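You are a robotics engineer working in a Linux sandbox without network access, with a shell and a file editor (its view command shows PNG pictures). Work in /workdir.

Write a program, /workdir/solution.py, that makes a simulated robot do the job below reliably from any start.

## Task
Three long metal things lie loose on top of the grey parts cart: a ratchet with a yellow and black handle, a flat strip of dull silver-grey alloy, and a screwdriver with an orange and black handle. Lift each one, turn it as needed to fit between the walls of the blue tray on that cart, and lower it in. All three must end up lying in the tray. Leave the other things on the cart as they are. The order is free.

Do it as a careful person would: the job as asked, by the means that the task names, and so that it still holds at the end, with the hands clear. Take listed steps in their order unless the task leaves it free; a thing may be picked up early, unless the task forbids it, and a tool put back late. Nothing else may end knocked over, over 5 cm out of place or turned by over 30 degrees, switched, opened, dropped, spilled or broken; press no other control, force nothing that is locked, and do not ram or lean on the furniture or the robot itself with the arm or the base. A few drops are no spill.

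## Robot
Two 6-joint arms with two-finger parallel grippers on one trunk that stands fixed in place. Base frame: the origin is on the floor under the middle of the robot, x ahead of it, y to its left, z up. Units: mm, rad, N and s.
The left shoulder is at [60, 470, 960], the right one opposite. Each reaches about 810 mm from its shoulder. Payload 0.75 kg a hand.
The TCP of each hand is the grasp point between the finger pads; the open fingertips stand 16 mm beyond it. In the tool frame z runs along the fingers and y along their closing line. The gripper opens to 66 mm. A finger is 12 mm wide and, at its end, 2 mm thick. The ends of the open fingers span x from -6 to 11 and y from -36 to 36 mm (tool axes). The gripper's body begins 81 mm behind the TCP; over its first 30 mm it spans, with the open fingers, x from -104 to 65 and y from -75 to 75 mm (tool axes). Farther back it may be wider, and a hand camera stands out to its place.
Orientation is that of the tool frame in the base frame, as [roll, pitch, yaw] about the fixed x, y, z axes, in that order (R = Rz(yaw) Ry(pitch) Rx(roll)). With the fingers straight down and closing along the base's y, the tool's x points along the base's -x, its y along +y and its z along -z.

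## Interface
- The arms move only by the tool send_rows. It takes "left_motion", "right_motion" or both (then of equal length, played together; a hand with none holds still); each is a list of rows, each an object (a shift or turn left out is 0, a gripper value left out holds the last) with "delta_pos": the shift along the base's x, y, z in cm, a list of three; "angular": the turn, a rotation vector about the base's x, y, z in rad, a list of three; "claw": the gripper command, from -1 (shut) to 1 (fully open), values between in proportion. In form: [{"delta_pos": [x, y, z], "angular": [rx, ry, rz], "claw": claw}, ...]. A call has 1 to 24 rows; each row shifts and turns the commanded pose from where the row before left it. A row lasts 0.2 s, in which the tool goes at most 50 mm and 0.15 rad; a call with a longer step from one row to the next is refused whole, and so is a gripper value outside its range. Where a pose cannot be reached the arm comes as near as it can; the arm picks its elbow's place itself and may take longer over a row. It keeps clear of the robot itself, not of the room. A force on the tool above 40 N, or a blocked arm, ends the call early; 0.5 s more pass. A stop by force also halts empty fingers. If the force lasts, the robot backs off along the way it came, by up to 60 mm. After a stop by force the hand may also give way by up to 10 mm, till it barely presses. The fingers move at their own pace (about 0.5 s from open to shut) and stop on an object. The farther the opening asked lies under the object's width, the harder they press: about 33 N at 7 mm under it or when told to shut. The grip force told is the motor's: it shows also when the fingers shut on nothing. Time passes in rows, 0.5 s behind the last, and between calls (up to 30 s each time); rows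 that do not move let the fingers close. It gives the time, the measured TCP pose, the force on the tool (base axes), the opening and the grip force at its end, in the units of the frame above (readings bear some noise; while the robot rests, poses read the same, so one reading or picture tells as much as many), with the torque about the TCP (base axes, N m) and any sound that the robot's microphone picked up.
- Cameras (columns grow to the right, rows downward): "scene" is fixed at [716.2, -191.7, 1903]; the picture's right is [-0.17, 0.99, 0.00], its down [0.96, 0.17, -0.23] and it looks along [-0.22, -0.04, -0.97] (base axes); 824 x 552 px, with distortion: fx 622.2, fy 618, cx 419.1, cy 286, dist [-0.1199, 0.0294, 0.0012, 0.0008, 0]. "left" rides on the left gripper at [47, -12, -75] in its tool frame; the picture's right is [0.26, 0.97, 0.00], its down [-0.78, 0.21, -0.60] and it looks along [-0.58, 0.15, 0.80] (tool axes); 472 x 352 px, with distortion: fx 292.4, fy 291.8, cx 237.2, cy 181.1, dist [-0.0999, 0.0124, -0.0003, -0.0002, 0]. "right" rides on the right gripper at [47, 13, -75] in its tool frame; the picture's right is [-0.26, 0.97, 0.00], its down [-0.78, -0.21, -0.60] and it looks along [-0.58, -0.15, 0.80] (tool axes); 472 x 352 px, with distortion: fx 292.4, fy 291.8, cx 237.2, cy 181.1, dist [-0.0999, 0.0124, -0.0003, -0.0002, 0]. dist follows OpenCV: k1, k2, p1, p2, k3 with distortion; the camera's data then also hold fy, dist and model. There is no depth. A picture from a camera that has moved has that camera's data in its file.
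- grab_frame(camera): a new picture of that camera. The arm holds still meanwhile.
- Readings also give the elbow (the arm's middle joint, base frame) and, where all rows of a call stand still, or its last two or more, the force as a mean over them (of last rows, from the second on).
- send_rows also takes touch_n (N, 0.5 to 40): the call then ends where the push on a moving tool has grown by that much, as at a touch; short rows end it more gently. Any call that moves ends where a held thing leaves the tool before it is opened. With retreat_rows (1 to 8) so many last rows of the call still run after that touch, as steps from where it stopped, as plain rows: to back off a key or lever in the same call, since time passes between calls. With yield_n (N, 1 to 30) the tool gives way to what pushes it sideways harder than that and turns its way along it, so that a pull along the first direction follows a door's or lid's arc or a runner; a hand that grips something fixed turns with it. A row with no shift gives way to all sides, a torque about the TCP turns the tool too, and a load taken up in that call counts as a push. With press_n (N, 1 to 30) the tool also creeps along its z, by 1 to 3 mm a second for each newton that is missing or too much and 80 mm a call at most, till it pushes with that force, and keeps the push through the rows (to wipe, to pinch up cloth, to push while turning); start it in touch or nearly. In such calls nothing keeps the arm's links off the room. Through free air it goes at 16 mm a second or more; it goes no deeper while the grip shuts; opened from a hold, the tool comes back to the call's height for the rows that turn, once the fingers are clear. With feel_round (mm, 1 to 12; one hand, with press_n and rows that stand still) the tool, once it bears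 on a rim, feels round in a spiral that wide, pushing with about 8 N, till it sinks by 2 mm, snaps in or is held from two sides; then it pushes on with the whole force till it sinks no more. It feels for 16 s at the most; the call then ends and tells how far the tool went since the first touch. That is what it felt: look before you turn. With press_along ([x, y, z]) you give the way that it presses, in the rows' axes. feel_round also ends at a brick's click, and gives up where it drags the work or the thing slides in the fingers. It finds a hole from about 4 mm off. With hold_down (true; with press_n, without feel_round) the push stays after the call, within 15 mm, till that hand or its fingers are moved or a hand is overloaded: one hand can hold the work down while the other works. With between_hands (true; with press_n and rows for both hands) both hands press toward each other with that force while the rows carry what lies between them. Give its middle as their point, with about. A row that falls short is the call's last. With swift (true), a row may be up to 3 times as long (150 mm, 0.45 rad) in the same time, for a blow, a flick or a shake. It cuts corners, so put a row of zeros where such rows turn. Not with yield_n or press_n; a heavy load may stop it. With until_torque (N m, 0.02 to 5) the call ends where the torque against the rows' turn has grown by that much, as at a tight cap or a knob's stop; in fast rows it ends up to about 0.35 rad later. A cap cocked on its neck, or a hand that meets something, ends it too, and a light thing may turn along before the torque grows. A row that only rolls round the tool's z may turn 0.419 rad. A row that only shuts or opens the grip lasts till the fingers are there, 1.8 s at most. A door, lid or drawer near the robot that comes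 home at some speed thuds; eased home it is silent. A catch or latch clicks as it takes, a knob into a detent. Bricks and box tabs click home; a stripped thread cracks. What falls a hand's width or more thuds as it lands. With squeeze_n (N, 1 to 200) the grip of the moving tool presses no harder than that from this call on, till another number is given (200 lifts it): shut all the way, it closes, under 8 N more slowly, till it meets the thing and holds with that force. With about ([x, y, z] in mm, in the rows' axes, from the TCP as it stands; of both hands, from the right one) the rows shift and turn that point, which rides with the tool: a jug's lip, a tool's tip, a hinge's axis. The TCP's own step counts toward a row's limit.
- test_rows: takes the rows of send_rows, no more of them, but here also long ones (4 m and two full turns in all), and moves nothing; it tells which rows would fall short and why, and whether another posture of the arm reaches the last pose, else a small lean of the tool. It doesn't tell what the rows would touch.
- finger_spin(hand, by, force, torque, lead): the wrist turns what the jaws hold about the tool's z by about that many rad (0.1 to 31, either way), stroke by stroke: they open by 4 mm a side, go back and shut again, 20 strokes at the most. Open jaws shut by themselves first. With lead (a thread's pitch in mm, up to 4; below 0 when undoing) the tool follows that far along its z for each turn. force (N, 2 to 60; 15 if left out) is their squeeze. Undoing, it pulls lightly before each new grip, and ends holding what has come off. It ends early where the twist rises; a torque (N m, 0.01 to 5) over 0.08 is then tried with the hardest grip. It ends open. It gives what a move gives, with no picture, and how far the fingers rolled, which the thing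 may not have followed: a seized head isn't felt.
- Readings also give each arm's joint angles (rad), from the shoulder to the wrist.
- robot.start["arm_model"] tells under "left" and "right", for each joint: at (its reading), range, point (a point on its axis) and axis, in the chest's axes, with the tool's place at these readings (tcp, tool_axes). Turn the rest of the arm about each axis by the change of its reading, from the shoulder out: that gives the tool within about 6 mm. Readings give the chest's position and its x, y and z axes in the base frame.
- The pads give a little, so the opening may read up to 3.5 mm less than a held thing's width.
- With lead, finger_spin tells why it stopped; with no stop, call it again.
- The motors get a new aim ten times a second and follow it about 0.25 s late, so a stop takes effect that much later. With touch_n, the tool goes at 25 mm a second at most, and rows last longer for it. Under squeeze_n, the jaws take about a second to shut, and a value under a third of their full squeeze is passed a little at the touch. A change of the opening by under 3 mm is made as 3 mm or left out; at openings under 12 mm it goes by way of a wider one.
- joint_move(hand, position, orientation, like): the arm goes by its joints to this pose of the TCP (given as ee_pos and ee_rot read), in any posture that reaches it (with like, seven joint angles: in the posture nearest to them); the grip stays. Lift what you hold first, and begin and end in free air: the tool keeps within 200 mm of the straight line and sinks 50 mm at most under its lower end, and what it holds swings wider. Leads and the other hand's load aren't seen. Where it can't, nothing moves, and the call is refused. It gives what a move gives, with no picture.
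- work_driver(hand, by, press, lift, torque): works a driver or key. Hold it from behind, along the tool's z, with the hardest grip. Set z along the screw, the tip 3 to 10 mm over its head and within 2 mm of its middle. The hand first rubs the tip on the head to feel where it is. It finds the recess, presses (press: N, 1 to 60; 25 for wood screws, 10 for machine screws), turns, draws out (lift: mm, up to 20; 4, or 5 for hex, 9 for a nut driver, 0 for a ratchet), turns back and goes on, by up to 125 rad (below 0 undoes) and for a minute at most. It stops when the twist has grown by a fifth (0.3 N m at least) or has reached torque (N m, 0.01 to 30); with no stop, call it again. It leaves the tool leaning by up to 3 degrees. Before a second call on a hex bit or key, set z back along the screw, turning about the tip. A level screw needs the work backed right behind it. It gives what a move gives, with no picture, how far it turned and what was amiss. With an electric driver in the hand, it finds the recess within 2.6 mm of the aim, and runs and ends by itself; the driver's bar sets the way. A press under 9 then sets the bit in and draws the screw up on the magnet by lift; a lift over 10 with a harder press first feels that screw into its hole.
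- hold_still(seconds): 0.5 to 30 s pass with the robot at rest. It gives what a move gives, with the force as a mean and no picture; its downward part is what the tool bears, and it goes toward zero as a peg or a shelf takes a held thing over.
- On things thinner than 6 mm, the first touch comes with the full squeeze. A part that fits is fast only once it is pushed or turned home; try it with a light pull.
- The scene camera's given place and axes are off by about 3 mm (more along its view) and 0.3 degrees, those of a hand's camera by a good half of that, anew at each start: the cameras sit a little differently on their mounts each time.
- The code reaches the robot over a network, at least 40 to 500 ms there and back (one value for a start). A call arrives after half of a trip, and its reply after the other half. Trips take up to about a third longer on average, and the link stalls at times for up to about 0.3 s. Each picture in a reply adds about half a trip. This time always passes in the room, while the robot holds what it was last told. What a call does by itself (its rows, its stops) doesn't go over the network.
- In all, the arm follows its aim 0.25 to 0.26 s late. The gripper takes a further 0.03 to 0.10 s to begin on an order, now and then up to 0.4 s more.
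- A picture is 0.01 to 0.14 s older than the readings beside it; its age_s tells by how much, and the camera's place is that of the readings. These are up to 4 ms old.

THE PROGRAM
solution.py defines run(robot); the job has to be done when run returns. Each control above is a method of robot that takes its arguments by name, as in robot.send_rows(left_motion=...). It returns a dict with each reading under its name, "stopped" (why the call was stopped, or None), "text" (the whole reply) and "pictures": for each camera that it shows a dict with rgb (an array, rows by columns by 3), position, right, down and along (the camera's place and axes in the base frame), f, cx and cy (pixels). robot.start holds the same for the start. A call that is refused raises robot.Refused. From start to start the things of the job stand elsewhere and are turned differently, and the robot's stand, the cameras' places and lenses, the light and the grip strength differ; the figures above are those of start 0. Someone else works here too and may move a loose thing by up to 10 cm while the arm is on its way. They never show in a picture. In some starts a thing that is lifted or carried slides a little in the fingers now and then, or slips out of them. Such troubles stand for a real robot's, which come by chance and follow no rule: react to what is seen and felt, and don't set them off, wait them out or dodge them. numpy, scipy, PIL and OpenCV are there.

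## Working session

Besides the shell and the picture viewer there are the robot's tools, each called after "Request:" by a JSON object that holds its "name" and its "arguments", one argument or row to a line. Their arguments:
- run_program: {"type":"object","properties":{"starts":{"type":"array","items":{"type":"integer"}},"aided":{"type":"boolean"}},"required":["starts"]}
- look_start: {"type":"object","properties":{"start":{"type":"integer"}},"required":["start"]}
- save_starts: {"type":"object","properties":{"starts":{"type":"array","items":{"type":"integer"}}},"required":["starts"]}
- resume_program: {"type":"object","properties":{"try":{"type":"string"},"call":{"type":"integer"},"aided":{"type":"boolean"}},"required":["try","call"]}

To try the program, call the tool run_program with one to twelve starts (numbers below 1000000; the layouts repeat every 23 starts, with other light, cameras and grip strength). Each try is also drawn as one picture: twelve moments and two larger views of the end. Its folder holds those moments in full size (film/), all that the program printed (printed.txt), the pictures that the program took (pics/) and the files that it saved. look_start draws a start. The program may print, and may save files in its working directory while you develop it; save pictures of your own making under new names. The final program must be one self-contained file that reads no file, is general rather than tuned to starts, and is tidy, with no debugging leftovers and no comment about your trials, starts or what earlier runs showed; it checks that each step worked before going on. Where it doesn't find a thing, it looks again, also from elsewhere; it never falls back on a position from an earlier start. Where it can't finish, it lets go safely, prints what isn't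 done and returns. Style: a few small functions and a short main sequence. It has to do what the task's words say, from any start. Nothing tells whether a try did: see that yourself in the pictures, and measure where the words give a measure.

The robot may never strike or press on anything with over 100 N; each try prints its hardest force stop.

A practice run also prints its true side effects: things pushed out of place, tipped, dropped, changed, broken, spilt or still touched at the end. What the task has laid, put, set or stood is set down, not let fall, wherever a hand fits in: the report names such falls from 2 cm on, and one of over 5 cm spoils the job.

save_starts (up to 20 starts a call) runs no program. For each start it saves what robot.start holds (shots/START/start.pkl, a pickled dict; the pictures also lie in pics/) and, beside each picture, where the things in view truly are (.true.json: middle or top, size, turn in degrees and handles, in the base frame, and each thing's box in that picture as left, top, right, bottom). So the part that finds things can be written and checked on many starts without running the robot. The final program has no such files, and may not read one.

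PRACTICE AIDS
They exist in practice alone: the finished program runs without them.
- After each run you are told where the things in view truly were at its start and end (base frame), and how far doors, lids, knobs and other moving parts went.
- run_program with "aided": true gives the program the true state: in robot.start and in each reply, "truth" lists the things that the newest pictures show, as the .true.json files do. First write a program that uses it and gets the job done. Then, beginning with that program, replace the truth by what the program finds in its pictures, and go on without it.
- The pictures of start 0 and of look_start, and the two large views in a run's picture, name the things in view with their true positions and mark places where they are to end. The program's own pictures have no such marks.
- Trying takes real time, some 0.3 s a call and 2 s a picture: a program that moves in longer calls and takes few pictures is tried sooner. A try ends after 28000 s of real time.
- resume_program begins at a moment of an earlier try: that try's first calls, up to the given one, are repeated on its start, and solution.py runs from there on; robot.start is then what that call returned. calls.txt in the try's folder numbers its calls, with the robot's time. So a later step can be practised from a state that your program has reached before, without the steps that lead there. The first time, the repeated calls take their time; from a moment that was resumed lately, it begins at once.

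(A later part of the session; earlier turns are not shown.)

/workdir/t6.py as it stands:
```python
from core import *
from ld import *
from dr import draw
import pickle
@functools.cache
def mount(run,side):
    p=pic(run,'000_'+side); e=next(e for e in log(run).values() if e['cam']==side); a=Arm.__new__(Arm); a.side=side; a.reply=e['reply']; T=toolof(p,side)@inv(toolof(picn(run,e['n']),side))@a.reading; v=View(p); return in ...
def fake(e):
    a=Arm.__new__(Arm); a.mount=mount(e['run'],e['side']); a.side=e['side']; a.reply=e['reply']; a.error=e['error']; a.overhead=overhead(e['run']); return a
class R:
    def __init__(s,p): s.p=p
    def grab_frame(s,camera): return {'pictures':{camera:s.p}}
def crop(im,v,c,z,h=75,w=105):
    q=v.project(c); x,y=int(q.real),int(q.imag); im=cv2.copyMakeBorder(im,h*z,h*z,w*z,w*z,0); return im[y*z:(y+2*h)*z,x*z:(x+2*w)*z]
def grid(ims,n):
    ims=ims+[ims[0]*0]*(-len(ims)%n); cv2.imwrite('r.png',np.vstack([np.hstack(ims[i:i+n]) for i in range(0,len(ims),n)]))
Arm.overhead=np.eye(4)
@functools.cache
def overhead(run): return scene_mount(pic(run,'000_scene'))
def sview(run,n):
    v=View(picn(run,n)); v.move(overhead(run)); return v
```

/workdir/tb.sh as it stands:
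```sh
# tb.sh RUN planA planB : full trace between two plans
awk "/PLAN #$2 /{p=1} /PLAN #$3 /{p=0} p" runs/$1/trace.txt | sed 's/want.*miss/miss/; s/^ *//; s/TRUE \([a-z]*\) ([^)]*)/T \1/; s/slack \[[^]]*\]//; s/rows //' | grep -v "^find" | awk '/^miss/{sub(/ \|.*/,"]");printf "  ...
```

View /workdir/runs/031_start102/film.png

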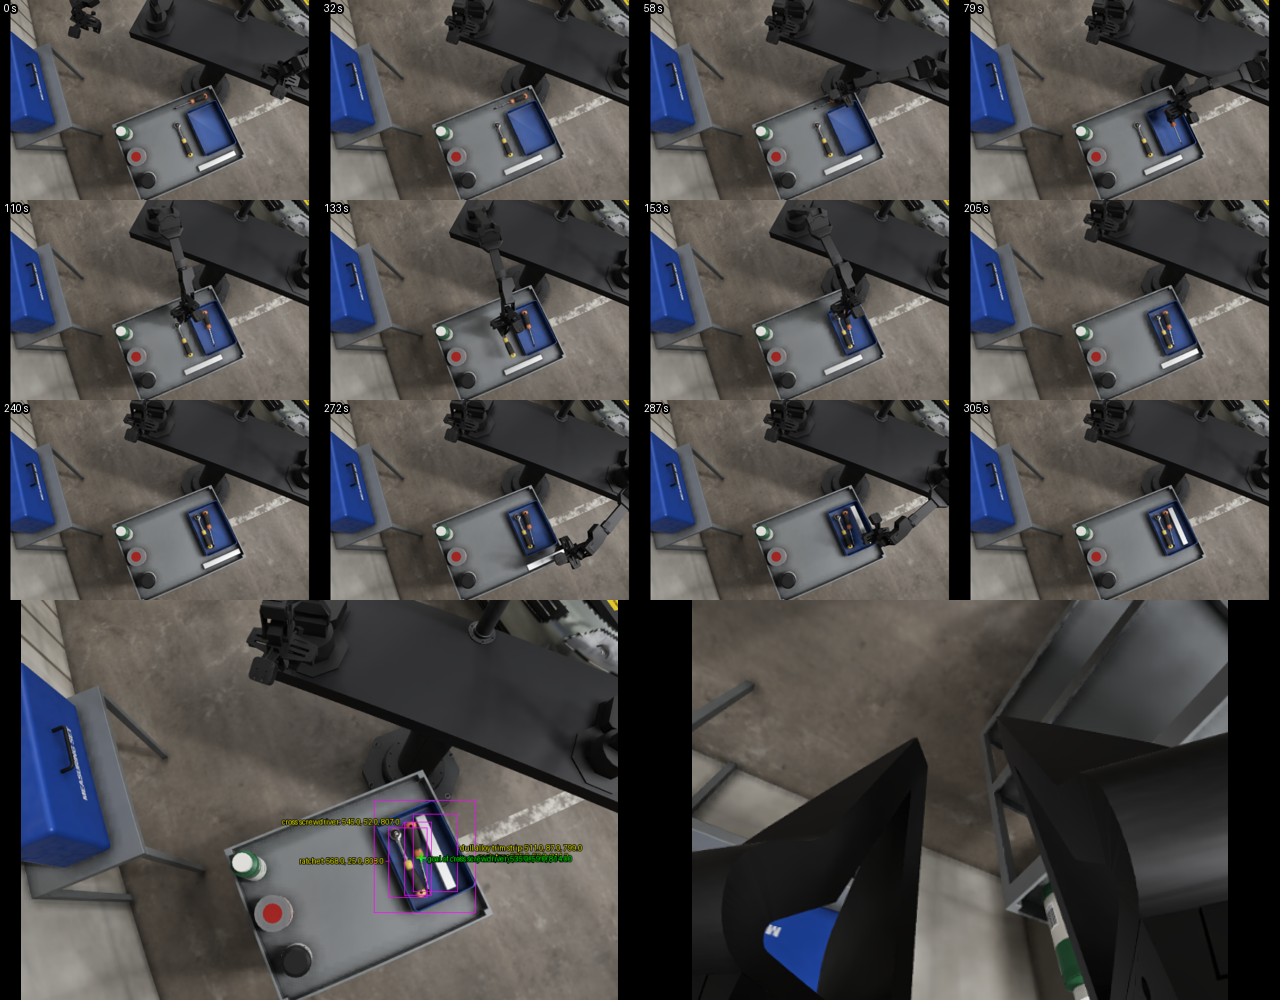

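Request:
{"name": "run_program", "arguments": {
  "starts": [125,148,171,103,126,99,122,93,116,82,83,84],
  "aided": true
}}

```text
start 125: the program ran to its end; ended at 234 s after 132 calls; force stops 0; side effects: none; picture: runs/032_start125/film.png
truly, at the start (base frame, mm): ratchet middle [651.0, -60.0, 804.0], turned -135.0 degrees; parts tray middle [538.0, 52.0, 811.0], turned -45.0 degrees; dull alloy trim strip middle [689.0, 149.0, 795.0], turned -45.0 degrees; cross screwdriver middle [443.0, -100.0, 803.0], turned -45.0 degrees
truly, at the end (base frame, mm): ratchet middle [567.0, 22.0, 808.0], turned -136.0 degrees; parts tray middle [535.0, 57.0, 811.0], turned -46.0 degrees; dull alloy trim strip middle [537.0, 52.0, 799.0], turned 42.0 degrees; cross screwdriver middle [488.0, 88.0, 807.0], turned 45.0 degrees
PLAN #3 strip  43.1 l0 s  51 p -29 at  -1   3 | st 567 tw  150 r   0 c  1 | st 562 tw  -58 r  22 c  9
PLAN #50 screw  42.6 r0 s -42 p  26 at -10  48 | st 545 tw -112 r   1 c -0 | st 569 tw   -3 r  13 c  3
PLAN #91 ratch  22.5 r1 s  36 p -35 at   2 -50 | st 569 tw   12 r  10 c 14 | st 562 tw  -10 r  11 c  3

start 148: the program ran to its end; ended at 590 s after 316 calls; force stops 1, the hardest at 40 N; side effects: parts cart was pushed out of place; parts cart was to be left alone; picture: runs/032_start148/film.png
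truly, at the start (base frame, mm): ratchet middle [651.0, -60.0, 804.0], turned -135.0 degrees; parts tray middle [538.0, 53.0, 811.0], turned -45.0 degrees; dull alloy trim strip middle [689.0, 149.0, 795.0], turned -45.0 degrees; cross screwdriver middle [443.0, -100.0, 803.0], turned -45.0 degrees; shampoo bottle middle [745.0, -349.0, 885.0], turned -135.0 degrees
truly, at the end (base frame, mm): ratchet middle [400.0, 185.0, 808.0], turned 46.0 degrees; parts tray middle [402.0, 183.0, 811.0], turned -45.0 degrees; dull alloy trim strip middle [432.0, 153.0, 799.0], turned -135.0 degrees; cross screwdriver middle [368.0, 212.0, 807.0], turned 44.0 degrees; shampoo bottle middle [615.0, -220.0, 885.0], turned -135.0 degrees
PLAN #3 strip  44.7 l1 s  59 p -26 at   4   3 | st 570 tw  -29 r  -0 c  0 | st 566 tw  122 r  23 c  7
  descend False 13
PLAN #17 screw  37.0 r0 s -39 p  27 at  -8  41 | st 548 tw -111 r  -0 c -0 | st 568 tw   -2 r  11 c  6
PLAN #58 ratch  22.0 r1 s  35 p -36 at  -4 -10 | st 570 tw   10 r  11 c 13 | st 560 tw    4 r  -4 c  4
PLAN #95 strip 177.0 l1 s  74 p -40 PULL  61 -14 | st 560 tw  -44 r  10 c  6 | st 511 tw  -59 r  10 c  7
PLAN #118 strip 143.5 l0 s  49 p -24 at   4  43 | st 567 tw  148 r   4 c  2 | st 572 tw  -74 r   8 c -1
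  put False 155
PLAN #169 strip   5.4 l1 s  13 p  -3 at   0  -1 | st 437 tw  -54 r   1 c 13 | st 460 tw -101 r   1 c  9
  put False 189
PLAN #193 strip   5.7 l0 s  18 p  -7 at   1  -1 | st 422 tw  119 r   0 c 12 | st 458 tw   74 r  -0 c  9
  put False 230
PLAN #237 strip  10.4 l1 s  -2 p  -0 at   0 -44 | st 443 tw  -51 r   0 c 14 | st 475 tw   84 r   5 c  7
PLAN #275 ratch  10.8 l1 s  33 p  15 at   0   2 | st 437 tw   66 r   6 c  2 | st 444 tw  -81 r  -0 c  7

start 171: the program ran to its end; ended at 352 s after 171 calls; force stops 0; side effects: none; picture: runs/032_start171/film.png
truly, at the start (base frame, mm): ratchet middle [651.0, -60.0, 804.0], turned -135.0 degrees; parts tray middle [538.0, 53.0, 811.0], turned -45.0 degrees; dull alloy trim strip middle [689.0, 149.0, 795.0], turned -45.0 degrees; cross screwdriver middle [443.0, -100.0, 803.0], turned -45.0 degrees
truly, at the end (base frame, mm): ratchet middle [533.0, 58.0, 808.0], turned -137.0 degrees; parts tray middle [535.0, 57.0, 811.0], turned -46.0 degrees; dull alloy trim strip middle [574.0, 26.0, 799.0], turned 42.0 degrees; cross screwdriver middle [501.0, 91.0, 807.0], turned 44.0 degrees
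PLAN #3 strip  41.9 l1 s  56 p -32 PULL  23   4 | st 550 tw  -29 r  -5 c 13 | st 527 tw  -31 r  -5 c  9
  descend False 12
PLAN #16 strip  40.1 l0 s  41 p -40 PULL  -3  -7 | st 521 tw  129 r   2 c  8 | st 527 tw  129 r   2 c  8
PLAN #40 screw  32.2 r0 s -42 p  23 at -10  41 | st 542 tw -109 r  -1 c -0 | st 567 tw   -0 r  10 c  7
PLAN #86 strip  48.6 l1 s  48 p -22 at   6 -44 | st 569 tw  -27 r   2 c  1 | st 571 tw  120 r  33 c  2
PLAN #129 ratch  23.7 r1 s  34 p -36 at   2  -4 | st 568 tw   15 r   6 c 19 | st 563 tw    0 r  -8 c  2

start 103: the program ran to its end; ended at 203 s after 126 calls; force stops 0; side effects: none; picture: runs/032_start103/film.png
truly, at the start (base frame, mm): ratchet middle [622.0, -78.0, 804.0], turned -138.0 degrees; parts tray middle [516.0, 42.0, 811.0], turned -48.0 degrees; dull alloy trim strip middle [673.0, 128.0, 795.0], turned -48.0 degrees; cross screwdriver middle [412.0, -104.0, 803.0], turned -48.0 degrees
truly, at the end (base frame, mm): ratchet middle [546.0, 4.0, 808.0], turned -138.0 degrees; parts tray middle [516.0, 42.0, 811.0], turned -48.0 degrees; dull alloy trim strip middle [517.0, 41.0, 799.0], turned 41.0 degrees; cross screwdriver middle [476.0, 75.0, 807.0], turned 41.0 degrees; shampoo bottle middle [697.0, -373.0, 885.0], turned -138.0 degrees
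PLAN #3 strip  36.2 l1 s  54 p -26 at   1   4 | st 568 tw  -30 r   0 c  0 | st 553 tw  122 r  22 c  7
PLAN #42 screw  28.7 r0 s -40 p  18 at -10  47 | st 522 tw -113 r  -0 c  1 | st 568 tw   -8 r  11 c  3
PLAN #84 ratch   7.6 r1 s  34 p -28 at  -2 -50 | st 552 tw    1 r  11 c 20 | st 554 tw  -13 r  11 c  6

start 126: the program ran to its end; ended at 319 s after 184 calls; force stops 1, the hardest at 40 N; side effects: none; picture: runs/032_start126/film.png
truly, at the start (base frame, mm): ratchet middle [622.0, -78.0, 804.0], turned -138.0 degrees; parts tray middle [516.0, 42.0, 811.0], turned -48.0 degrees; dull alloy trim strip middle [673.0, 128.0, 795.0], turned -48.0 degrees; cross screwdriver middle [412.0, -104.0, 803.0], turned -48.0 degrees; measuring set case middle [454.0, -897.0, 820.0], turned -138.0 degrees
truly, at the end (base frame, mm): ratchet middle [496.0, 41.0, 808.0], turned -138.0 degrees; parts tray middle [535.0, 5.0, 811.0], turned -49.0 degrees; dull alloy trim strip middle [530.0, 6.0, 799.0], turned 39.0 degrees; cross screwdriver middle [563.0, -32.0, 807.0], turned 39.0 degrees; shampoo bottle middle [697.0, -373.0, 885.0], turned -138.0 degrees
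PLAN #3 strip  45.0 l0 s  57 p -28 at  -4   5 | st 568 tw  148 r  -0 c  1 | st 560 tw  -59 r  21 c  8
  disturbed 13
  descend False 13
PLAN #18 strip  45.7 l1 s  56 p -32 PULL  20  13 | st 550 tw  -31 r  -7 c 19 | st 527 tw  -32 r  -7 c 17
PLAN #38 screw  36.0 r0 s  45 p  -0 PULL -30  -1 | st 485 tw  -89 r   5 c  7 | st 485 tw  -93 r   5 c  7
PLAN #64 screw  32.6 r0 s -41 p  16 at  -6 -44 | st 524 tw -116 r   2 c -1 | st 559 tw   -7 r  -9 c  6
PLAN #103 strip  33.2 l1 s  52 p -23 at  -3   9 | st 566 tw  -29 r   5 c  3 | st 570 tw  116 r  27 c  6
PLAN #144 ratch  18.4 r1 s  31 p -31 at   1  54 | st 566 tw   28 r -22 c  6 | st 546 tw    1 r -14 c  4

start 99: the program ran to its end; ended at 216 s after 132 calls; force stops 0; side effects: ratchet was dropped, not set down; ratchet was let fall 9 cm into its place; picture: runs/032_start99/film.png
truly, at the start (base frame, mm): ratchet middle [601.0, -52.0, 804.0], turned -141.0 degrees; parts tray middle [501.0, 73.0, 811.0], turned -51.0 degrees; dull alloy trim strip middle [663.0, 151.0, 795.0], turned -51.0 degrees; cross screwdriver middle [389.0, -68.0, 803.0], turned -51.0 degrees; measuring set case middle [540.0, -1050.0, 820.0], turned -141.0 degrees
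truly, at the end (base frame, mm): ratchet middle [523.0, 38.0, 805.0], turned -134.0 degrees; parts tray middle [502.0, 72.0, 811.0], turned -51.0 degrees; dull alloy trim strip middle [477.0, 105.0, 799.0], turned 39.0 degrees; cross screwdriver middle [509.0, 76.0, 807.0], turned 41.0 degrees; shampoo bottle middle [660.0, -351.0, 885.0], turned -141.0 degrees
PLAN #3 strip  23.7 l1 s  52 p -20 at   0  42 | st 566 tw  -33 r  -1 c  1 | st 552 tw   98 r  -4 c  7
PLAN #48 screw  11.8 l0 s -40 p   9 at  -1 -44 | st 554 tw    6 r  -2 c  3 | st 552 tw   93 r -20 c 15
  descend False 52
PLAN #56 screw  23.0 r0 s -41 p  22 at  -3  -8 | st 524 tw -117 r   4 c  1 | st 566 tw   -6 r  17 c  7
PLAN #102 ratch  35.9 r1 s  35 p -27 at  -6 -50 | st 560 tw   12 r -12 c 39 | st 568 tw  -13 r  -1 c  0
  put False 128
Not done: the ratchet was not laid down in the tray.

start 122: the program ran to its end; ended at 376 s after 219 calls; force stops 0; side effects: none; picture: runs/032_start122/film.png
truly, at the start (base frame, mm): ratchet middle [601.0, -52.0, 804.0], turned -141.0 degrees; parts tray middle [501.0, 73.0, 811.0], turned -51.0 degrees; dull alloy trim strip middle [663.0, 151.0, 795.0], turned -51.0 degrees; cross screwdriver middle [389.0, -68.0, 803.0], turned -51.0 degrees; shampoo bottle middle [660.0, -351.0, 885.0], turned -141.0 degrees
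truly, at the end (base frame, mm): ratchet middle [478.0, 85.0, 808.0], turned -144.0 degrees; parts tray middle [511.0, 46.0, 811.0], turned -52.0 degrees; dull alloy trim strip middle [510.0, 49.0, 799.0], turned 39.0 degrees; cross screwdriver middle [541.0, 13.0, 807.0], turned 38.0 degrees; shampoo bottle middle [660.0, -351.0, 885.0], turned -141.0 degrees
PLAN #3 strip  29.9 l0 s  47 p -26 at   1  41 | st 564 tw  143 r   0 c  1 | st 559 tw  -79 r  -2 c  5
  disturbed 9
  descend False 9
PLAN #14 screw  46.6 r1 s  46 p   1 PULL -26  -3 | st 489 tw   81 r   6 c  6 | st 490 tw   78 r   6 c  6
PLAN #43 screw  42.0 r0 s  45 p  -4 PULL  -2   5 | st 496 tw  -96 r   2 c  5 | st 501 tw  -96 r   2 c  5
PLAN #71 screw  43.9 l0 s -41 p   7 at   0  38 | st 545 tw    9 r  -2 c -1 | st 563 tw   91 r  -6 c  5
  pinch False 85
PLAN #89 screw  50.3 r0 s -43 p  17 at  -1 -43 | st 564 tw -117 r  -4 c -2 | st 565 tw  -17 r -11 c  8
PLAN #133 strip  23.7 l1 s  54 p -22 at   4   6 | st 562 tw  -32 r  -4 c  3 | st 548 tw  112 r  19 c  8
PLAN #176 ratch   9.3 r1 s  33 p -31 at  -0  50 | st 549 tw   17 r -12 c 12 | st 553 tw  -15 r -13 c  4

start 93: the program ran to its end; ended at 282 s after 170 calls; force stops 0; side effects: none; picture: runs/032_start93/film.png
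truly, at the start (base frame, mm): ratchet middle [605.0, -111.0, 804.0], turned -134.0 degrees; parts tray middle [491.0, 1.0, 811.0], turned -44.0 degrees; dull alloy trim strip middle [642.0, 98.0, 795.0], turned -44.0 degrees; cross screwdriver middle [397.0, -152.0, 803.0], turned -44.0 degrees
truly, at the end (base frame, mm): ratchet middle [526.0, -31.0, 808.0], turned -134.0 degrees; parts tray middle [490.0, 4.0, 811.0], turned -44.0 degrees; dull alloy trim strip middle [458.0, 29.0, 799.0], turned -136.0 degrees; cross screwdriver middle [489.0, 2.0, 807.0], turned 47.0 degrees; shampoo bottle middle [700.0, -400.0, 885.0], turned -134.0 degrees
PLAN #3 strip  32.2 l1 s  55 p -22 at  -0   3 | st 568 tw  -18 r  -1 c  1 | st 562 tw -119 r -24 c 11
  descend False 12
PLAN #16 screw  11.9 r0 s -39 p  15 at  -2  -2 | st 474 tw -108 r  -1 c  2 | st 549 tw   -5 r  -3 c 37
PLAN #60 ratch  16.5 r1 s  34 p -19 at  -0 -53 | st 549 tw   -2 r  20 c 11 | st 547 tw    0 r   5 c  2
PLAN #101 strip  84.0 l1 s  69 p -41 PULL  85  -5 | st 557 tw  -22 r  -6 c 10 | st 476 tw  -42 r  -6 c  9
PLAN #124 strip  52.4 l1 s  52 p -17 at  -3  40 | st 566 tw  -16 r  -2 c  1 | st 571 tw -108 r -11 c  2

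start 116: the program ran to its end; ended at 303 s after 162 calls; force stops 0; side effects: none; picture: runs/032_start116/film.png
truly, at the start (base frame, mm): ratchet middle [605.0, -111.0, 804.0], turned -134.0 degrees; parts tray middle [491.0, 1.0, 811.0], turned -44.0 degrees; dull alloy trim strip middle [642.0, 98.0, 795.0], turned -44.0 degrees; cross screwdriver middle [397.0, -152.0, 803.0], turned -44.0 degrees
truly, at the end (base frame, mm): ratchet middle [529.0, -26.0, 808.0], turned -135.0 degrees; parts tray middle [491.0, 2.0, 811.0], turned -44.0 degrees; dull alloy trim strip middle [489.0, 3.0, 799.0], turned -131.0 degrees; cross screwdriver middle [456.0, 35.0, 807.0], turned 47.0 degrees; shampoo bottle middle [700.0, -400.0, 885.0], turned -134.0 degrees
PLAN #3 strip  32.5 l1 s  42 p -25 at   1   4 | st 567 tw  -20 r  -0 c  0 | st 561 tw -119 r -22 c 11
PLAN #47 screw  18.6 r0 s -39 p  13 at  -2  49 | st 481 tw -104 r  -2 c  1 | st 560 tw   -1 r  10 c  4
PLAN #87 ratch   3.8 r1 s  33 p -23 at  -1 -48 | st 549 tw   12 r   6 c 23 | st 537 tw   -4 r   7 c  6
  put False 107
PLAN #111 ratch  18.7 r1 s  33 p -22 at   1 -49 | st 547 tw    9 r   9 c 27 | st 538 tw   -4 r   7 c  6
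  descend False 115
PLAN #119 ratch  14.1 r1 s  33 p -21 at  -0 -49 | st 551 tw   11 r  10 c 62 | st 542 tw   -6 r   9 c  6

start 82: the program ran to its end; ended at 277 s after 161 calls; force stops 0; side effects: none; picture: runs/032_start82/film.png
truly, at the start (base frame, mm): ratchet middle [635.0, 92.0, 804.0], turned -94.0 degrees; parts tray middle [476.0, 104.0, 811.0], turned -4.0 degrees; dull alloy trim strip middle [529.0, 276.0, 795.0], turned -4.0 degrees; cross screwdriver middle [502.0, -73.0, 803.0], turned -4.0 degrees
truly, at the end (base frame, mm): ratchet middle [428.0, 103.0, 808.0], turned 89.0 degrees; parts tray middle [474.0, 104.0, 811.0], turned -4.0 degrees; dull alloy trim strip middle [520.0, 104.0, 799.0], turned 87.0 degrees; cross screwdriver middle [479.0, 103.0, 807.0], turned 86.0 degrees
PLAN #3 screw  25.7 r0 s -40 p  19 at  -5  -2 | st 530 tw  -65 r  -1 c  1 | st 567 tw   28 r -26 c  8
PLAN #49 ratch  24.4 l1 s -65 p  20 PULL -47  -2 | st 559 tw   95 r  23 c  7 | st 543 tw   87 r  23 c  5
PLAN #76 ratch  17.6 l1 s  29 p  15 at  -1  47 | st 569 tw  114 r  28 c  5 | st 558 tw  -49 r   9 c 10
PLAN #122 strip   7.6 l1 s -21 p   4 at   2 -48 | st 543 tw   17 r  -1 c  4 | st 549 tw  122 r   7 c  5

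start 83: the program ran to its end; ended at 221 s after 136 calls; force stops 0; side effects: none; picture: runs/032_start83/film.png
truly, at the start (base frame, mm): ratchet middle [578.0, -111.0, 804.0], turned -136.0 degrees; parts tray middle [467.0, 4.0, 811.0], turned -46.0 degrees; dull alloy trim strip middle [621.0, 97.0, 795.0], turned -46.0 degrees; cross screwdriver middle [369.0, -146.0, 803.0], turned -46.0 degrees
truly, at the end (base frame, mm): ratchet middle [499.0, -26.0, 808.0], turned -135.0 degrees; parts tray middle [465.0, 9.0, 811.0], turned -46.0 degrees; dull alloy trim strip middle [466.0, 4.0, 799.0], turned -136.0 degrees; cross screwdriver middle [432.0, 45.0, 807.0], turned 46.0 degrees; shampoo bottle middle [664.0, -403.0, 885.0], turned -136.0 degrees
PLAN #3 strip  25.3 l1 s  52 p -19 at  -3   1 | st 567 tw  -18 r  -1 c  2 | st 558 tw -115 r -21 c 18
PLAN #49 screw  12.1 r0 s -41 p  10 at  -2  47 | st 467 tw -107 r  -1 c  2 | st 558 tw   -5 r   8 c  5
PLAN #90 ratch   3.5 r1 s  32 p -16 at   1 -50 | st 545 tw    5 r   8 c 25 | st 545 tw   -6 r   7 c  6

start 84: the program ran to its end; ended at 288 s after 161 calls; force stops 0; side effects: none; picture: runs/032_start84/film.png
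truly, at the start (base frame, mm): ratchet middle [586.0, -99.0, 804.0], turned -142.0 degrees; parts tray middle [487.0, 27.0, 811.0], turned -52.0 degrees; dull alloy trim strip middle [649.0, 104.0, 795.0], turned -52.0 degrees; cross screwdriver middle [374.0, -113.0, 803.0], turned -52.0 degrees
truly, at the end (base frame, mm): ratchet middle [516.0, -19.0, 808.0], turned -142.0 degrees; parts tray middle [486.0, 24.0, 811.0], turned -51.0 degrees; dull alloy trim strip middle [483.0, 19.0, 799.0], turned 40.0 degrees; cross screwdriver middle [450.0, 59.0, 807.0], turned 36.0 degrees; shampoo bottle middle [643.0, -398.0, 885.0], turned -142.0 degrees
PLAN #3 strip  33.1 l1 s  52 p -25 at   0   3 | st 568 tw  -32 r   1 c  0 | st 560 tw  111 r  14 c 16
  disturbed 14
  descend False 14
PLAN #18 strip  50.0 l1 s  61 p -39 PULL  49   9 | st 554 tw  -40 r  -8 c 11 | st 506 tw  -50 r  -8 c 12
PLAN #41 strip  38.7 l0 s  49 p -26 at  -1  -1 | st 565 tw  148 r   6 c  0 | st 545 tw  -61 r  21 c 13
PLAN #82 screw  19.7 r0 s -40 p  15 at  -5  46 | st 502 tw -119 r   1 c  1 | st 563 tw  -14 r  10 c  5
PLAN #122 ratch   4.5 r1 s  32 p -21 at  -0 -50 | st 545 tw   -3 r   7 c 21 | st 550 tw  -17 r   8 c  5
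```

```bash
cd /workdir; grep -E "TRUE|PLAN|find.*cart" runs/032_start148/trace.txt | sed 's/TRUE \([a-z]*\) \(([^)]*)\)/T \1 \2/' | grep -vE "T (ratchet|screw)" | tr -s ' ' | cut -c1-120 | head -24; sh tb.sh 032_start148 95 169
```

```text
 T tray (538.0, 53.0, 811.0) uvz [ 0. 0. 23.] yaw -45.0 tilt 0 z 0.0..45.0
 T strip (689.0, 149.0, 795.0) uvz [ 38.9 174.7 7. ] yaw 0.0 tilt 0 z 0.0..14.0
 find #3 cart [676.4 -79.7 788. ] 135.4 pitch 0
PLAN #3 strip 44.7 l1 s 59 p -26 at 4 3 | st 570 tw -29 r -0 c 0 | st 566 tw 122 r 23 c 7
 T strip (704.0, 108.0, 795.0) uvz [ 78.5 156.3 7. ] yaw 0.0 tilt 0 z 0.0..14.0
 find #17 cart [676.5 -79.7 788. ] 135.4 pitch 0
PLAN #17 screw 37.0 r0 s -39 p 27 at -8 41 | st 548 tw -111 r -0 c -0 | st 568 tw -2 r 11 c 6
 find #58 cart [676.5 -79.7 788. ] 135.4 pitch 0
PLAN #58 ratch 22.0 r1 s 35 p -36 at -4 -10 | st 570 tw 10 r 11 c 13 | st 560 tw 4 r -4 c 4
 find #95 cart [676.5 -79.7 788. ] 135.4 pitch 0
PLAN #95 strip 177.0 l1 s 74 p -40 PULL 61 -14 | st 560 tw -44 r 10 c 6 | st 511 tw -59 r 10 c 7
 T strip (667.0, 163.0, 795.0) uvz [ 13.4 170.4 7. ] yaw -1.0 tilt 0 z 0.0..14.0
 find #118 cart [676.5 -79.7 788. ] 135.4 pitch 0
PLAN #118 strip 143.5 l0 s 49 p -24 at 4 43 | st 567 tw 148 r 4 c 2 | st 572 tw -74 r 8 c -1
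 T strip (667.0, 162.0, 879.0) uvz [ 14.1 169.7 91. ] yaw 0.0 tilt 2 z 80.0..102.0
 T strip (508.0, 90.0, 872.0) uvz [-47.4 6.4 84. ] yaw 90.0 tilt 11 z 58.0..110.0
 T strip (509.0, 84.0, 856.0) uvz [-42.4 2.8 68. ] yaw 90.0 tilt 8 z 50.0..86.0
 T strip (511.0, 83.0, 844.0) uvz [-40.3 3.5 56. ] yaw 91.0 tilt 8 z 39.0..74.0
 T tray (403.0, 183.0, 811.0) uvz [ 0. 0. 23.] yaw -46.0 tilt 0 z 0.0..45.0
 T strip (425.0, 183.0, 824.0) uvz [15.3 15.8 36. ] yaw 148.0 tilt 14 z 6.0..67.0
 find #169 cart [545.2 49.6 788. ] 135.4 pitch 0
PLAN #169 strip 5.4 l1 s 13 p -3 at 0 -1 | st 437 tw -54 r 1 c 13 | st 460 tw -101 r 1 c 9
 T strip (423.0, 183.0, 824.0) uvz [14.6 15.1 36. ] yaw 147.0 tilt 14 z 6.0..66.0
 find #193 cart [545.2 49.7 788. ] 135.4 pitch 0

PLAN #95 strip 177.0 l1 s 74 p -40 PULL 61 -14 | st 560 tw -44 r 10 c 6 | st 511 tw -59 r 10 c 7
#96 l 2 z 291.3 F [11.5 -0.9 5.8] gap 0.0 st 395 
#97 l 24 z 115.3 F [-18.1 5.6 0.9] gap 0.0 st 500 
#98 l 3 z 98.6 F [-20.5 6.3 -0.1] gap 0.0 st 527 miss [0.8 2.1 -19.1]
#99 l 8 z 94.8 F [19.9 -5.5 -3.7] gap 0.0 st 520 miss [-0.6 -1.6 0.9]
locate #100 err [6.4 3.0 3.4 | -0.5 -1.7 -0.3] car 0.84/75 tra 0.74/182 str 0.87/74 rat 0.62/23
#101 l 8 z 68.8 F [-21.7 7.7 1.7] gap 0.0 st 529 miss [-2.0 1.3 -2.4]
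#102 l 2 z 71.1 F [-23. 7.3 1.5] gap 0.0 st 534 miss [1.5 0.2 -0.1]
#103 l 1 z 70.4 F [15.7 -6.8 -5.7] gap 0.0 st 534 miss [-1.1 -0.8 -0.8]
locate #104 err [7.1 4.4 3.7 | -0.5 -1.5 -0.4] car 0.89/66 tra 0.74/131 str 0.88/88 rat 0.50/45
#105 l 4 z 54.3 F [-22.1 9.3 2.8] gap 0.0 st 542 miss [-0.2 1.2 0.6]
locate #106 err [7.2 5.1 4.1 | -0.4 -1.6 -0.3] car 0.84/48 tra 0.70/117 str 0.87/93 rat 0.40/50
slide #107 strip 0.6
#108 l 5 z 41.1 F [-25. 9.7 2.8] gap 0.0 st 551 miss [-0.6 -0.2 -0.4]
locate #109 err [6.5 5.5 4.7 | -0.3 -1.6 -0.4] car 0.82/27 tra 0.73/86 str 0.82/103 rat 0.46/65
#110 l 1 z 38.1 F [-25. 9.1 3.7] gap 0.0 st 554 miss [0.2 0.3 -0.3]
slide #111 strip 0.6
#112 l 4 z 33.0 F [-23.9 10. 10. ] gap 0.0 st 562 miss [5.3 -0.9 12.7]
#113 l 24 z 33.5 F [19.9 -8.4 2. ] gap 0.0 st 511 miss [1.2 -5.6 13.2]
#114 l 3 z 33.8 F [-2.4 -0.9 -3.5] gap 0.0 st 512 miss [-2.3 2.9 -8.7]
pull True 114
#115 l 2 z 34.6 F [ 4.7 -1.2 1. ] gap 7.8 st 512 
#116 l 16 z 114.7 F [19.6 -7.1 -4.9] gap 8.0 st 488 miss [-0.6 1.5 -12.5]
#117 l 23 z 286.8 F [-0.1 0.2 -9.9] gap 8.0 st 395 miss [2.0 0.6 14.8]
T strip uvz [ 13.4 170.4 7. ] yaw -1.0 tilt 0 z 0.0..14.0
PLAN #118 strip 143.5 l0 s 49 p -24 at 4 43 | st 567 tw 148 r 4 c 2 | st 572 tw -74 r 8 c -1
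#119 l 2 z 287.8 F [-0.5 -2. -9.4] gap 39.0 st 395 
#120 l 24 z 153.6 F [-16.3 6.9 -2.4] gap 39.0 st 487 
#121 l 10 z 103.6 F [-24.7 9.5 -1.2] gap 39.0 st 557 miss [-0.7 -0.6 -19.0]
#122 l 7 z 97.9 F [27. -9.8 -0.8] gap 39.0 st 548 miss [-1.1 0.1 -0.1]
locate #123 err [2.6 -1.1 11.4 | 0.6 -2.7 -1.7] car 0.87/73 tra 0.31/103 scr 0.66/17 rat 0.38/65 str 0.92/137
#124 l 8 z 70.2 F [-23.2 8.8 1.6] gap 39.0 st 552 miss [-1.3 1.1 -0.5]
#125 l 1 z 71.1 F [-25.5 9.3 0.6] gap 39.0 st 554 miss [-0.2 0.2 0.4]
locate #126 err [4.1 -1.6 12.0 | 1.0 -2.4 -1.9] car 0.84/81 tra 0.30/104 rat 0.40/65 str 0.86/163
#127 l 4 z 50.1 F [-19.6 8.2 3.6] gap 39.0 st 556 miss [0.8 -0.3 0.3]
locate #128 err [4.3 -1.7 12.1 | 1.1 -2.7 -2.2] car 0.76/87 tra 0.32/106 rat 0.23/75 str 0.85/189
slide #129 strip 0.8
#130 l 3 z 34.4 F [-23.1 10. 3.1] gap 39.0 st 559 miss [-1.6 0.0 -1.3]
#131 l 1 z 35.3 F [-27.5 8.6 1.6] gap 39.0 st 562 miss [0.5 0.8 -0.4]
locate #132 err [4.9 -2.4 12.2 | 0.9 -2.7 -2.1] car 0.73/94 tra 0.28/116 rat 0.13/58 str 0.84/211
#133 l 1 z 32.6 F [ 6.8 -1.4 5.2] gap 39.0 st 561 miss [-0.0 -0.6 0.2]
#134 l 2 z 27.5 F [-28. 11.4 6.9] gap 38.6 st 564 miss [0.4 -1.4 6.0]
#135 l 2 z 27.0 F [-4.5 1.9 6. ] gap 33.6 st 564 
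#136 l 2 z 27.0 F [-11.5 1.7 8.2] gap 33.4 st 565 miss [1.8 -1.6 8.1]
#137 l 2 z 27.2 F [-14.5 3.7 7.3] gap 32.0 st 565 
#138 l 2 z 27.2 F [-15.2 4.4 7.7] gap 32.0 st 565 
pinch True 138
slide #139 strip 0.2
#140 l 16 z 95.2 F [-4.7 1.8 -9.2] gap 31.8 st 577 miss [-1.6 4.0 -16.0]
#141 l 4 z 109.6 F [27.4 -9.4 -3. ] gap 31.8 st 575 miss [0.1 0.1 -1.6]
T strip uvz [ 14.1 169.7 91. ] yaw 0.0 tilt 2 z 80.0..102.0
#143 l 24 z 117.9 F [ 21.7 -13. -3.4] gap 31.8 st 553 
#144 l 24 z 119.7 F [-17.2 15.4 -2. ] gap 31.8 st 559 
#145 l 21 z 115.3 F [-19.1 24.4 -3. ] gap 31.2 st 579 miss [-0.2 0.1 5.0]
T strip uvz [-47.4 6.4 84. ] yaw 90.0 tilt 11 z 58.0..110.0
inhand #147 [7.5 0.7 -3.0 | 0.0 8.5 0.1]
locate #147 err [3.8 0.9 1.5 | -0.4 2.0 -2.0] car 0.92/87 tra 0.87/168 rat 0.67/31
scene fit [4.0 -2.2 -0.0 | 0.0 0.0 0.4] 0.86/63 at [ 5.2 48.8 80.4]
#148 l 10 z 85.2 F [-0.5 2.4 3. ] gap 31.2 st 577 miss [-0.6 0.9 -1.5]
T strip uvz [-42.4 2.8 68. ] yaw 90.0 tilt 8 z 50.0..86.0
inhand #150 [-6.2 1.0 -1.3 | 0.0 8.7 0.1]
locate #150 err [3.7 0.9 1.2 | -0.2 2.3 -1.9] car 0.78/31 tra 0.86/161 scr 0.11/5 rat 0.64/33
scene fit [-9.5 -3.3 0.0 | -0.0 0.0 0.6] 0.85/61 at [ 1. 44.8 62.6]
#151 l 3 z 72.8 F [-16.6 22.2 0.6] gap 31.2 st 578 miss [0.7 -0.1 1.2]
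T strip uvz [-40.3 3.5 56. ] yaw 91.0 tilt 8 z 39.0..74.0
inhand #153 [7.2 1.2 -6.7 | -0.0 2.3 0.1]
locate #153 err [3.2 0.7 1.2 | -0.1 2.3 -1.9] car 0.75/32 tra 0.84/154 scr 0.64/16 rat 0.64/32
scene fit [3.5 0.2 0.0 | -0.0 0.0 0.0] 0.86/60 at [ 4.1 39.6 61.8]
#154 l 8 z 52.4 F [ 11.3 -18.8 15.8] gap 31.2 st 570 miss [2.0 -1.4 13.9]
#155 l 4 z 52.5 F [-15.9 18.8 15. ] gap 31.2 st 572 miss [3.1 -2.1 14.0]
put False 155
#156 l 12 z 83.1 F [ 4.3 -4.7 -7.8] gap 31.2 st 576 miss [-4.5 3.8 -28.1]
#157 l 24 z 126.2 F [-4.3 5.1 -0.6] gap 41.8 st 554 stopped in row 24 (left hand): the force on the tool passed its limit at 40 N 
#158 l 24 z 137.7 F [-1.6 1.5 -1.2] gap 0.0 st 551 stopped in row 7 (left hand): the held thing left the tool; the commanded pose 
#159 l 24 z 113.0 F [-3.9 2.3 2.9] gap 0.0 st 547 
#160 l 24 z 94.6 F [-8.6 7.2 5.3] gap 0.0 st 546 
#161 l 24 z 75.0 F [-21.3 11.7 1.1] gap 0.0 st 551 
#162 l 24 z 54.8 F [-22.4 10. 2.2] gap 0.0 st 556 
#163 l 24 z 33.6 F [-25. 11.5 3. ] gap 0.0 st 566 
#164 l 14 z 25.5 F [-27.8 9.6 4.5] gap 0.0 st 572 miss [-3.4 -1.8 -1.7]
#165 l 2 z 26.1 F [ 6.3 -1.3 1.6] gap 7.8 st 572 
#166 l 12 z 126.5 F [-3.4 -0.3 -8.8] gap 8.0 st 568 miss [3.1 2.8 -4.5]
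#167 l 24 z 256.4 F [13.2 -4.6 5.5] gap 8.0 st 408 
#168 l 6 z 291.1 F [11.9 -3.4 5.6] gap 8.0 st 393 miss [1.5 0.8 19.1]
T ratchet uvz [-181. -7.1 20. ] yaw -92.0 tilt 0 z 4.0..37.0
T tray uvz [ 0. 0. 23.] yaw -46.0 tilt 0 z 0.0..45.0
T strip uvz [15.3 15.8 36. ] yaw 148.0 tilt 14 z 6.0..67.0
T screwdriver uvz [-44.5 -4.3 19. ] yaw 90.0 tilt 1 z 1.0..37.0
```

```bash
cd /workdir && export OMP_NUM_THREADS=1 && cat vw.py | head -40 && python vw.py 032_start148 146 149 152 153
```

```text
"""vw.py RUN n n n: overlays of logged frames"""
import sys
from t6 import *
run=sys.argv[1]; L=log(run); ims=[]
A=[e for e in pickle.load(open(f'runs/{run}/log.pkl','rb')) if 'cam' in e]
for n in map(int,sys.argv[2:]):
    e=L[n]; a=fake(e); a.robot=R(picn(run,n)); p=Plan(Hold(*e['plan'][0]),*e['plan'][1:]) if e['plan'] else None
    nxt=[x for x in A if x['n']>n]
    W=dict(e['world'])
    if e['cam']!='scene':
        a.error=e.get('after',e['error']); v=a.look(); W=dict(e.get('places',W))
        if 'held' in e: W[p.hold.name]=a.tool@e['held']
        im=draw(None,v,W,2); im=cv2.resize(im,(708,528),interpolation=cv2.INTER_AREA)
    else:
        v=View(picn(run,n)) if e['stage']=='survey' else a.look_from_above()
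        if e['stage']=='survey' and nxt: W=nxt[0]['world']
        if e['stage']=='put': W[p.hold.name]=a.tool@inv(p.grasp)
        im=draw(None,v,W,3,sp=6); c,_=cv2.findContours(cv2.resize(1-v.visible,None,fx=3,fy=3),0,1); cv2.drawContours(im,c,-1,(0,0,255))
        im=crop(im,v,W['tray'][:3,3] if e['stage']!='pinch' else a.tool[:3,3],3,88,118)
    cv2.putText(im,str(n),(5,25),0,.8,(0,255,255),2); ims.append(im)
grid([cv2.resize(i,None,fx=.7,fy=.7,interpolation=cv2.INTER_AREA) for i in ims],2 if len(ims)<5 else 3)
```

View /workdir/runs/032_start148/film.png

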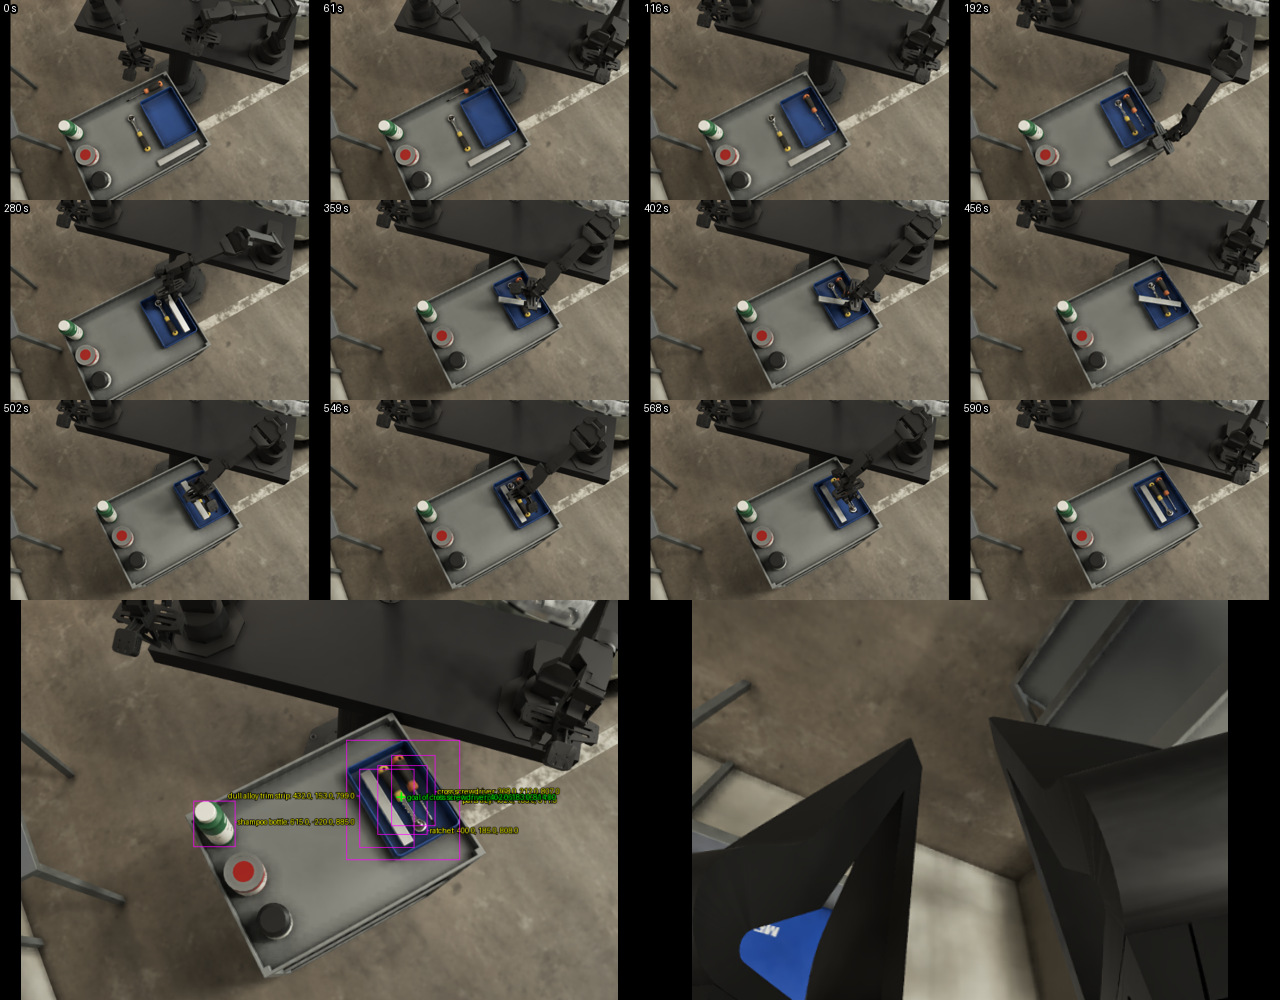

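View /workdir/r.png

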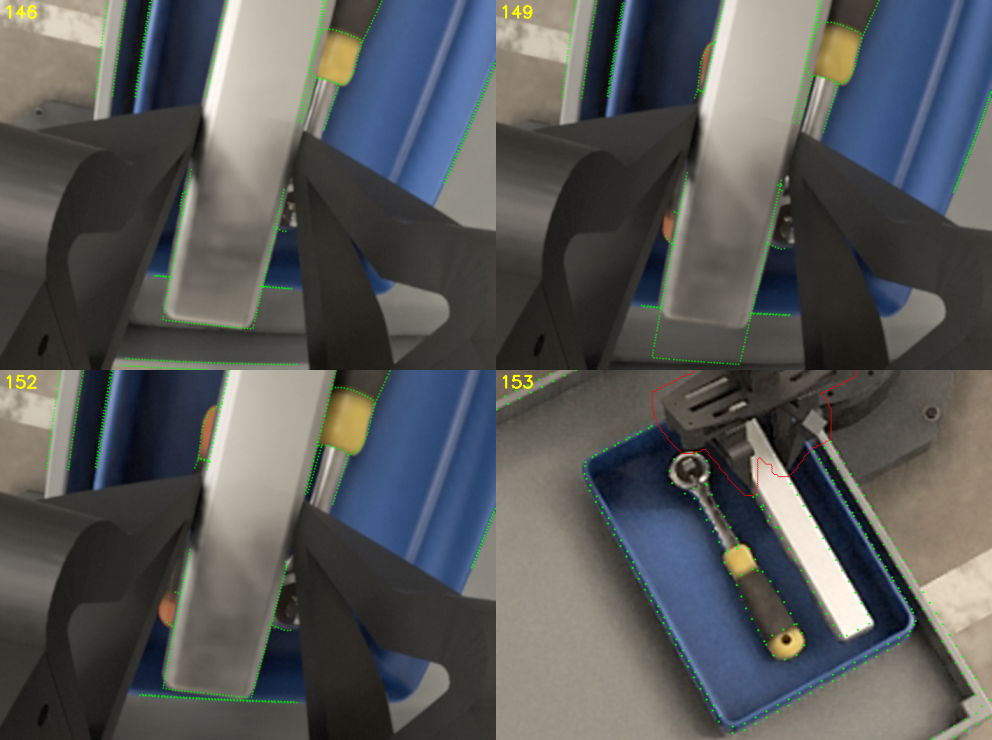

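```bash
cd /workdir && sh tb.sh 032_start148 169 237 | grep -v "^locate" | tail -62
```

```text
#182 l 2 z 60.8 F [ 3.6 -2.9 6.6] gap 39.0 st 433 miss [0.1 0.4 -0.5]
#183 l 2 z 49.4 F [-9.7 6.2 3.9] gap 39.0 st 433 miss [-0.5 -0.4 -0.2]
#184 l 2 z 49.3 F [-5.8 4.1 1.8] gap 34.1 st 433 
#185 l 1 z 48.3 F [ 3.1 -1.4 3. ] gap 33.9 st 433 miss [-0.1 1.9 0.8]
#186 l 2 z 47.4 F [-2.6 1.4 3.7] gap 32.0 st 433 
#187 l 2 z 47.4 F [-3.6 1.5 2.9] gap 32.0 st 433 
pinch True 187
T strip uvz [14.6 15.1 36. ] yaw 147.0 tilt 14 z 6.0..66.0
slide #188 strip 0.7
#189 l 14 z 81.1 F [ 4.1 -1.8 1.2] gap 0.0 st 441 stopped in row 6 (left hand): the held thing left the tool; the commanded pose i
put False 189
#190 l 2 z 81.1 F [ 4.5 -2.4 1.3] gap 8.0 st 442 
#191 l 12 z 189.2 F [-1.3 0.1 -8.9] gap 8.0 st 472 miss [1.0 -1.4 -0.5]
#192 l 18 z 279.5 F [12.5 -3.3 5.2] gap 8.0 st 391 miss [-0.7 -1.2 7.5]
PLAN #193 strip 5.7 l0 s 18 p -7 at 1 -1 | st 422 tw 119 r 0 c 12 | st 458 tw 74 r -0 c 9
#194 l 2 z 278.7 F [12. -2.3 7.4] gap 39.0 st 390 
#195 l 23 z 147.3 F [-13.2 8.5 -1.2] gap 39.0 st 446 miss [1.9 0.5 -9.0]
#196 l 6 z 135.9 F [16.3 -8.4 -0.7] gap 39.0 st 430 miss [-0.0 -0.5 4.4]
#198 l 8 z 95.3 F [-13.2 8. 0.7] gap 39.0 st 429 miss [-1.2 1.6 -5.5]
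#199 l 2 z 105.5 F [-2.2 2. -9.5] gap 39.0 st 433 miss [1.0 -0.5 4.7]
#201 l 6 z 72.3 F [ 3.7 -2.4 5.3] gap 39.0 st 424 miss [-1.9 1.5 -4.4]
#202 l 2 z 79.9 F [-6.3 2.9 -5.6] gap 39.0 st 429 miss [1.7 -2.6 3.2]
#203 l 1 z 77.3 F [14.9 -8.9 -3.9] gap 39.0 st 426 miss [0.4 -0.0 0.6]
slide #205 strip 0.8
#206 l 4 z 55.6 F [ 3.7 -1.6 6.6] gap 39.0 st 421 miss [-2.8 1.9 -4.0]
#207 l 1 z 63.7 F [-2.3 1.6 -8.5] gap 39.0 st 424 miss [0.9 -2.0 4.1]
#208 l 1 z 56.6 F [ 3.9 -2.3 5.5] gap 39.0 st 422 miss [0.0 1.4 -3.0]
#210 l 2 z 54.0 F [ 4.1 -2.1 5.8] gap 39.0 st 420 miss [-0.6 0.9 -0.4]
#211 l 3 z 43.2 F [-12.2 8.6 3.3] gap 39.0 st 421 miss [-0.0 0.2 0.3]
#212 l 2 z 43.2 F [-13.3 8.9 3.7] gap 33.9 st 422 
#213 l 1 z 42.8 F [ 6. -6.5 8.5] gap 33.9 st 421 miss [0.9 -1.2 1.9]
#214 l 2 z 42.9 F [ 3.1 -3.1 8.1] gap 32.3 st 421 
#215 l 2 z 42.8 F [ 4. -3.7 8.6] gap 32.3 st 421 
pinch True 215
slide #216 strip -0.7
#217 l 17 z 126.5 F [ -0.8 1.2 -10.4] gap 32.3 st 442 miss [0.9 0.4 -0.3]
T strip uvz [ 16. 15.1 120. ] yaw 147.0 tilt 13 z 90.0..150.0
T screwdriver uvz [-45.2 -5. 19. ] yaw 90.0 tilt 0 z 4.0..35.0
#219 l 15 z 105.3 F [-15.7 10.5 -2.2] gap 32.3 st 477 miss [-1.4 -0.4 -3.0]
T strip uvz [ 2.1 2.2 96. ] yaw 92.0 tilt 9 z 81.0..110.0
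inhand #221 [-8.2 -0.1 -4.9 | -0.0 -1.5 -0.9]
scene fit [-5.5 2.3 0.0 | 0.0 0.0 -0.3] 0.82/41 at [ 3. -0.9 96.6]
#222 l 6 z 83.9 F [ 3.9 -2.2 5.1] gap 32.3 st 467 miss [-0.4 2.3 -0.3]
#223 l 1 z 83.3 F [-14.6 10.6 -1.2] gap 32.3 st 468 miss [-1.3 -0.6 -0.9]
T strip uvz [ 2.9 -1.4 75. ] yaw 90.0 tilt 10 z 61.0..89.0
inhand #225 [-0.4 0.2 -5.6 | 0.0 -1.8 -1.0]
scene fit [1.2 2.1 0.0 | 0.0 -0.0 -0.0] 0.84/41 at [-1.4 -0.9 76. ]
#226 l 3 z 70.4 F [ 2.9 -2.9 5.3] gap 32.3 st 465 miss [-0.0 0.4 1.2]
T strip uvz [ 2.1 0.7 62. ] yaw 90.0 tilt 9 z 49.0..75.0
inhand #228 [-1.5 0.1 -5.2 | -0.0 -1.6 -0.9]
scene fit [-0.1 2.3 0.0 | -0.0 -0.0 -0.1] 0.84/40 at [ 0.8 -0.6 62.9]
#229 l 5 z 45.3 F [ 4.5 -2.1 15.7] gap 31.5 st 461 miss [2.0 -1.9 9.1]
#230 l 2 z 44.9 F [-3.9 4. 22.4] gap 31.4 st 460 miss [3.1 -2.5 8.7]
put False 230
#231 l 13 z 111.0 F [ -2.1 0.1 -10.1] gap 31.2 st 478 miss [-3.7 1.8 -15.7]
#232 l 16 z 127.5 F [ 16.7 -10.4 -1.5] gap 31.2 st 444 miss [1.7 1.5 0.7]
#233 l 17 z 43.2 F [ 4.3 -1.1 10.1] gap 31.2 st 419 miss [-2.6 0.0 0.4]
#234 l 2 z 43.1 F [ 4.5 -1.5 1.2] gap 39.2 st 418 
#235 l 14 z 150.9 F [-2.4 0.3 -8.9] gap 39.2 st 438 miss [3.0 -1.5 0.7]
#236 l 21 z 279.1 F [ 0.1 -0.7 -9.3] gap 39.2 st 386 miss [0.0 0.2 7.1]
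T strip uvz [14.6 12.3 36. ] yaw 147.0 tilt 13 z 6.0..66.0
T screwdriver uvz [-44.5 -4.3 19. ] yaw 90.0 tilt 1 z 1.0..37.0
```

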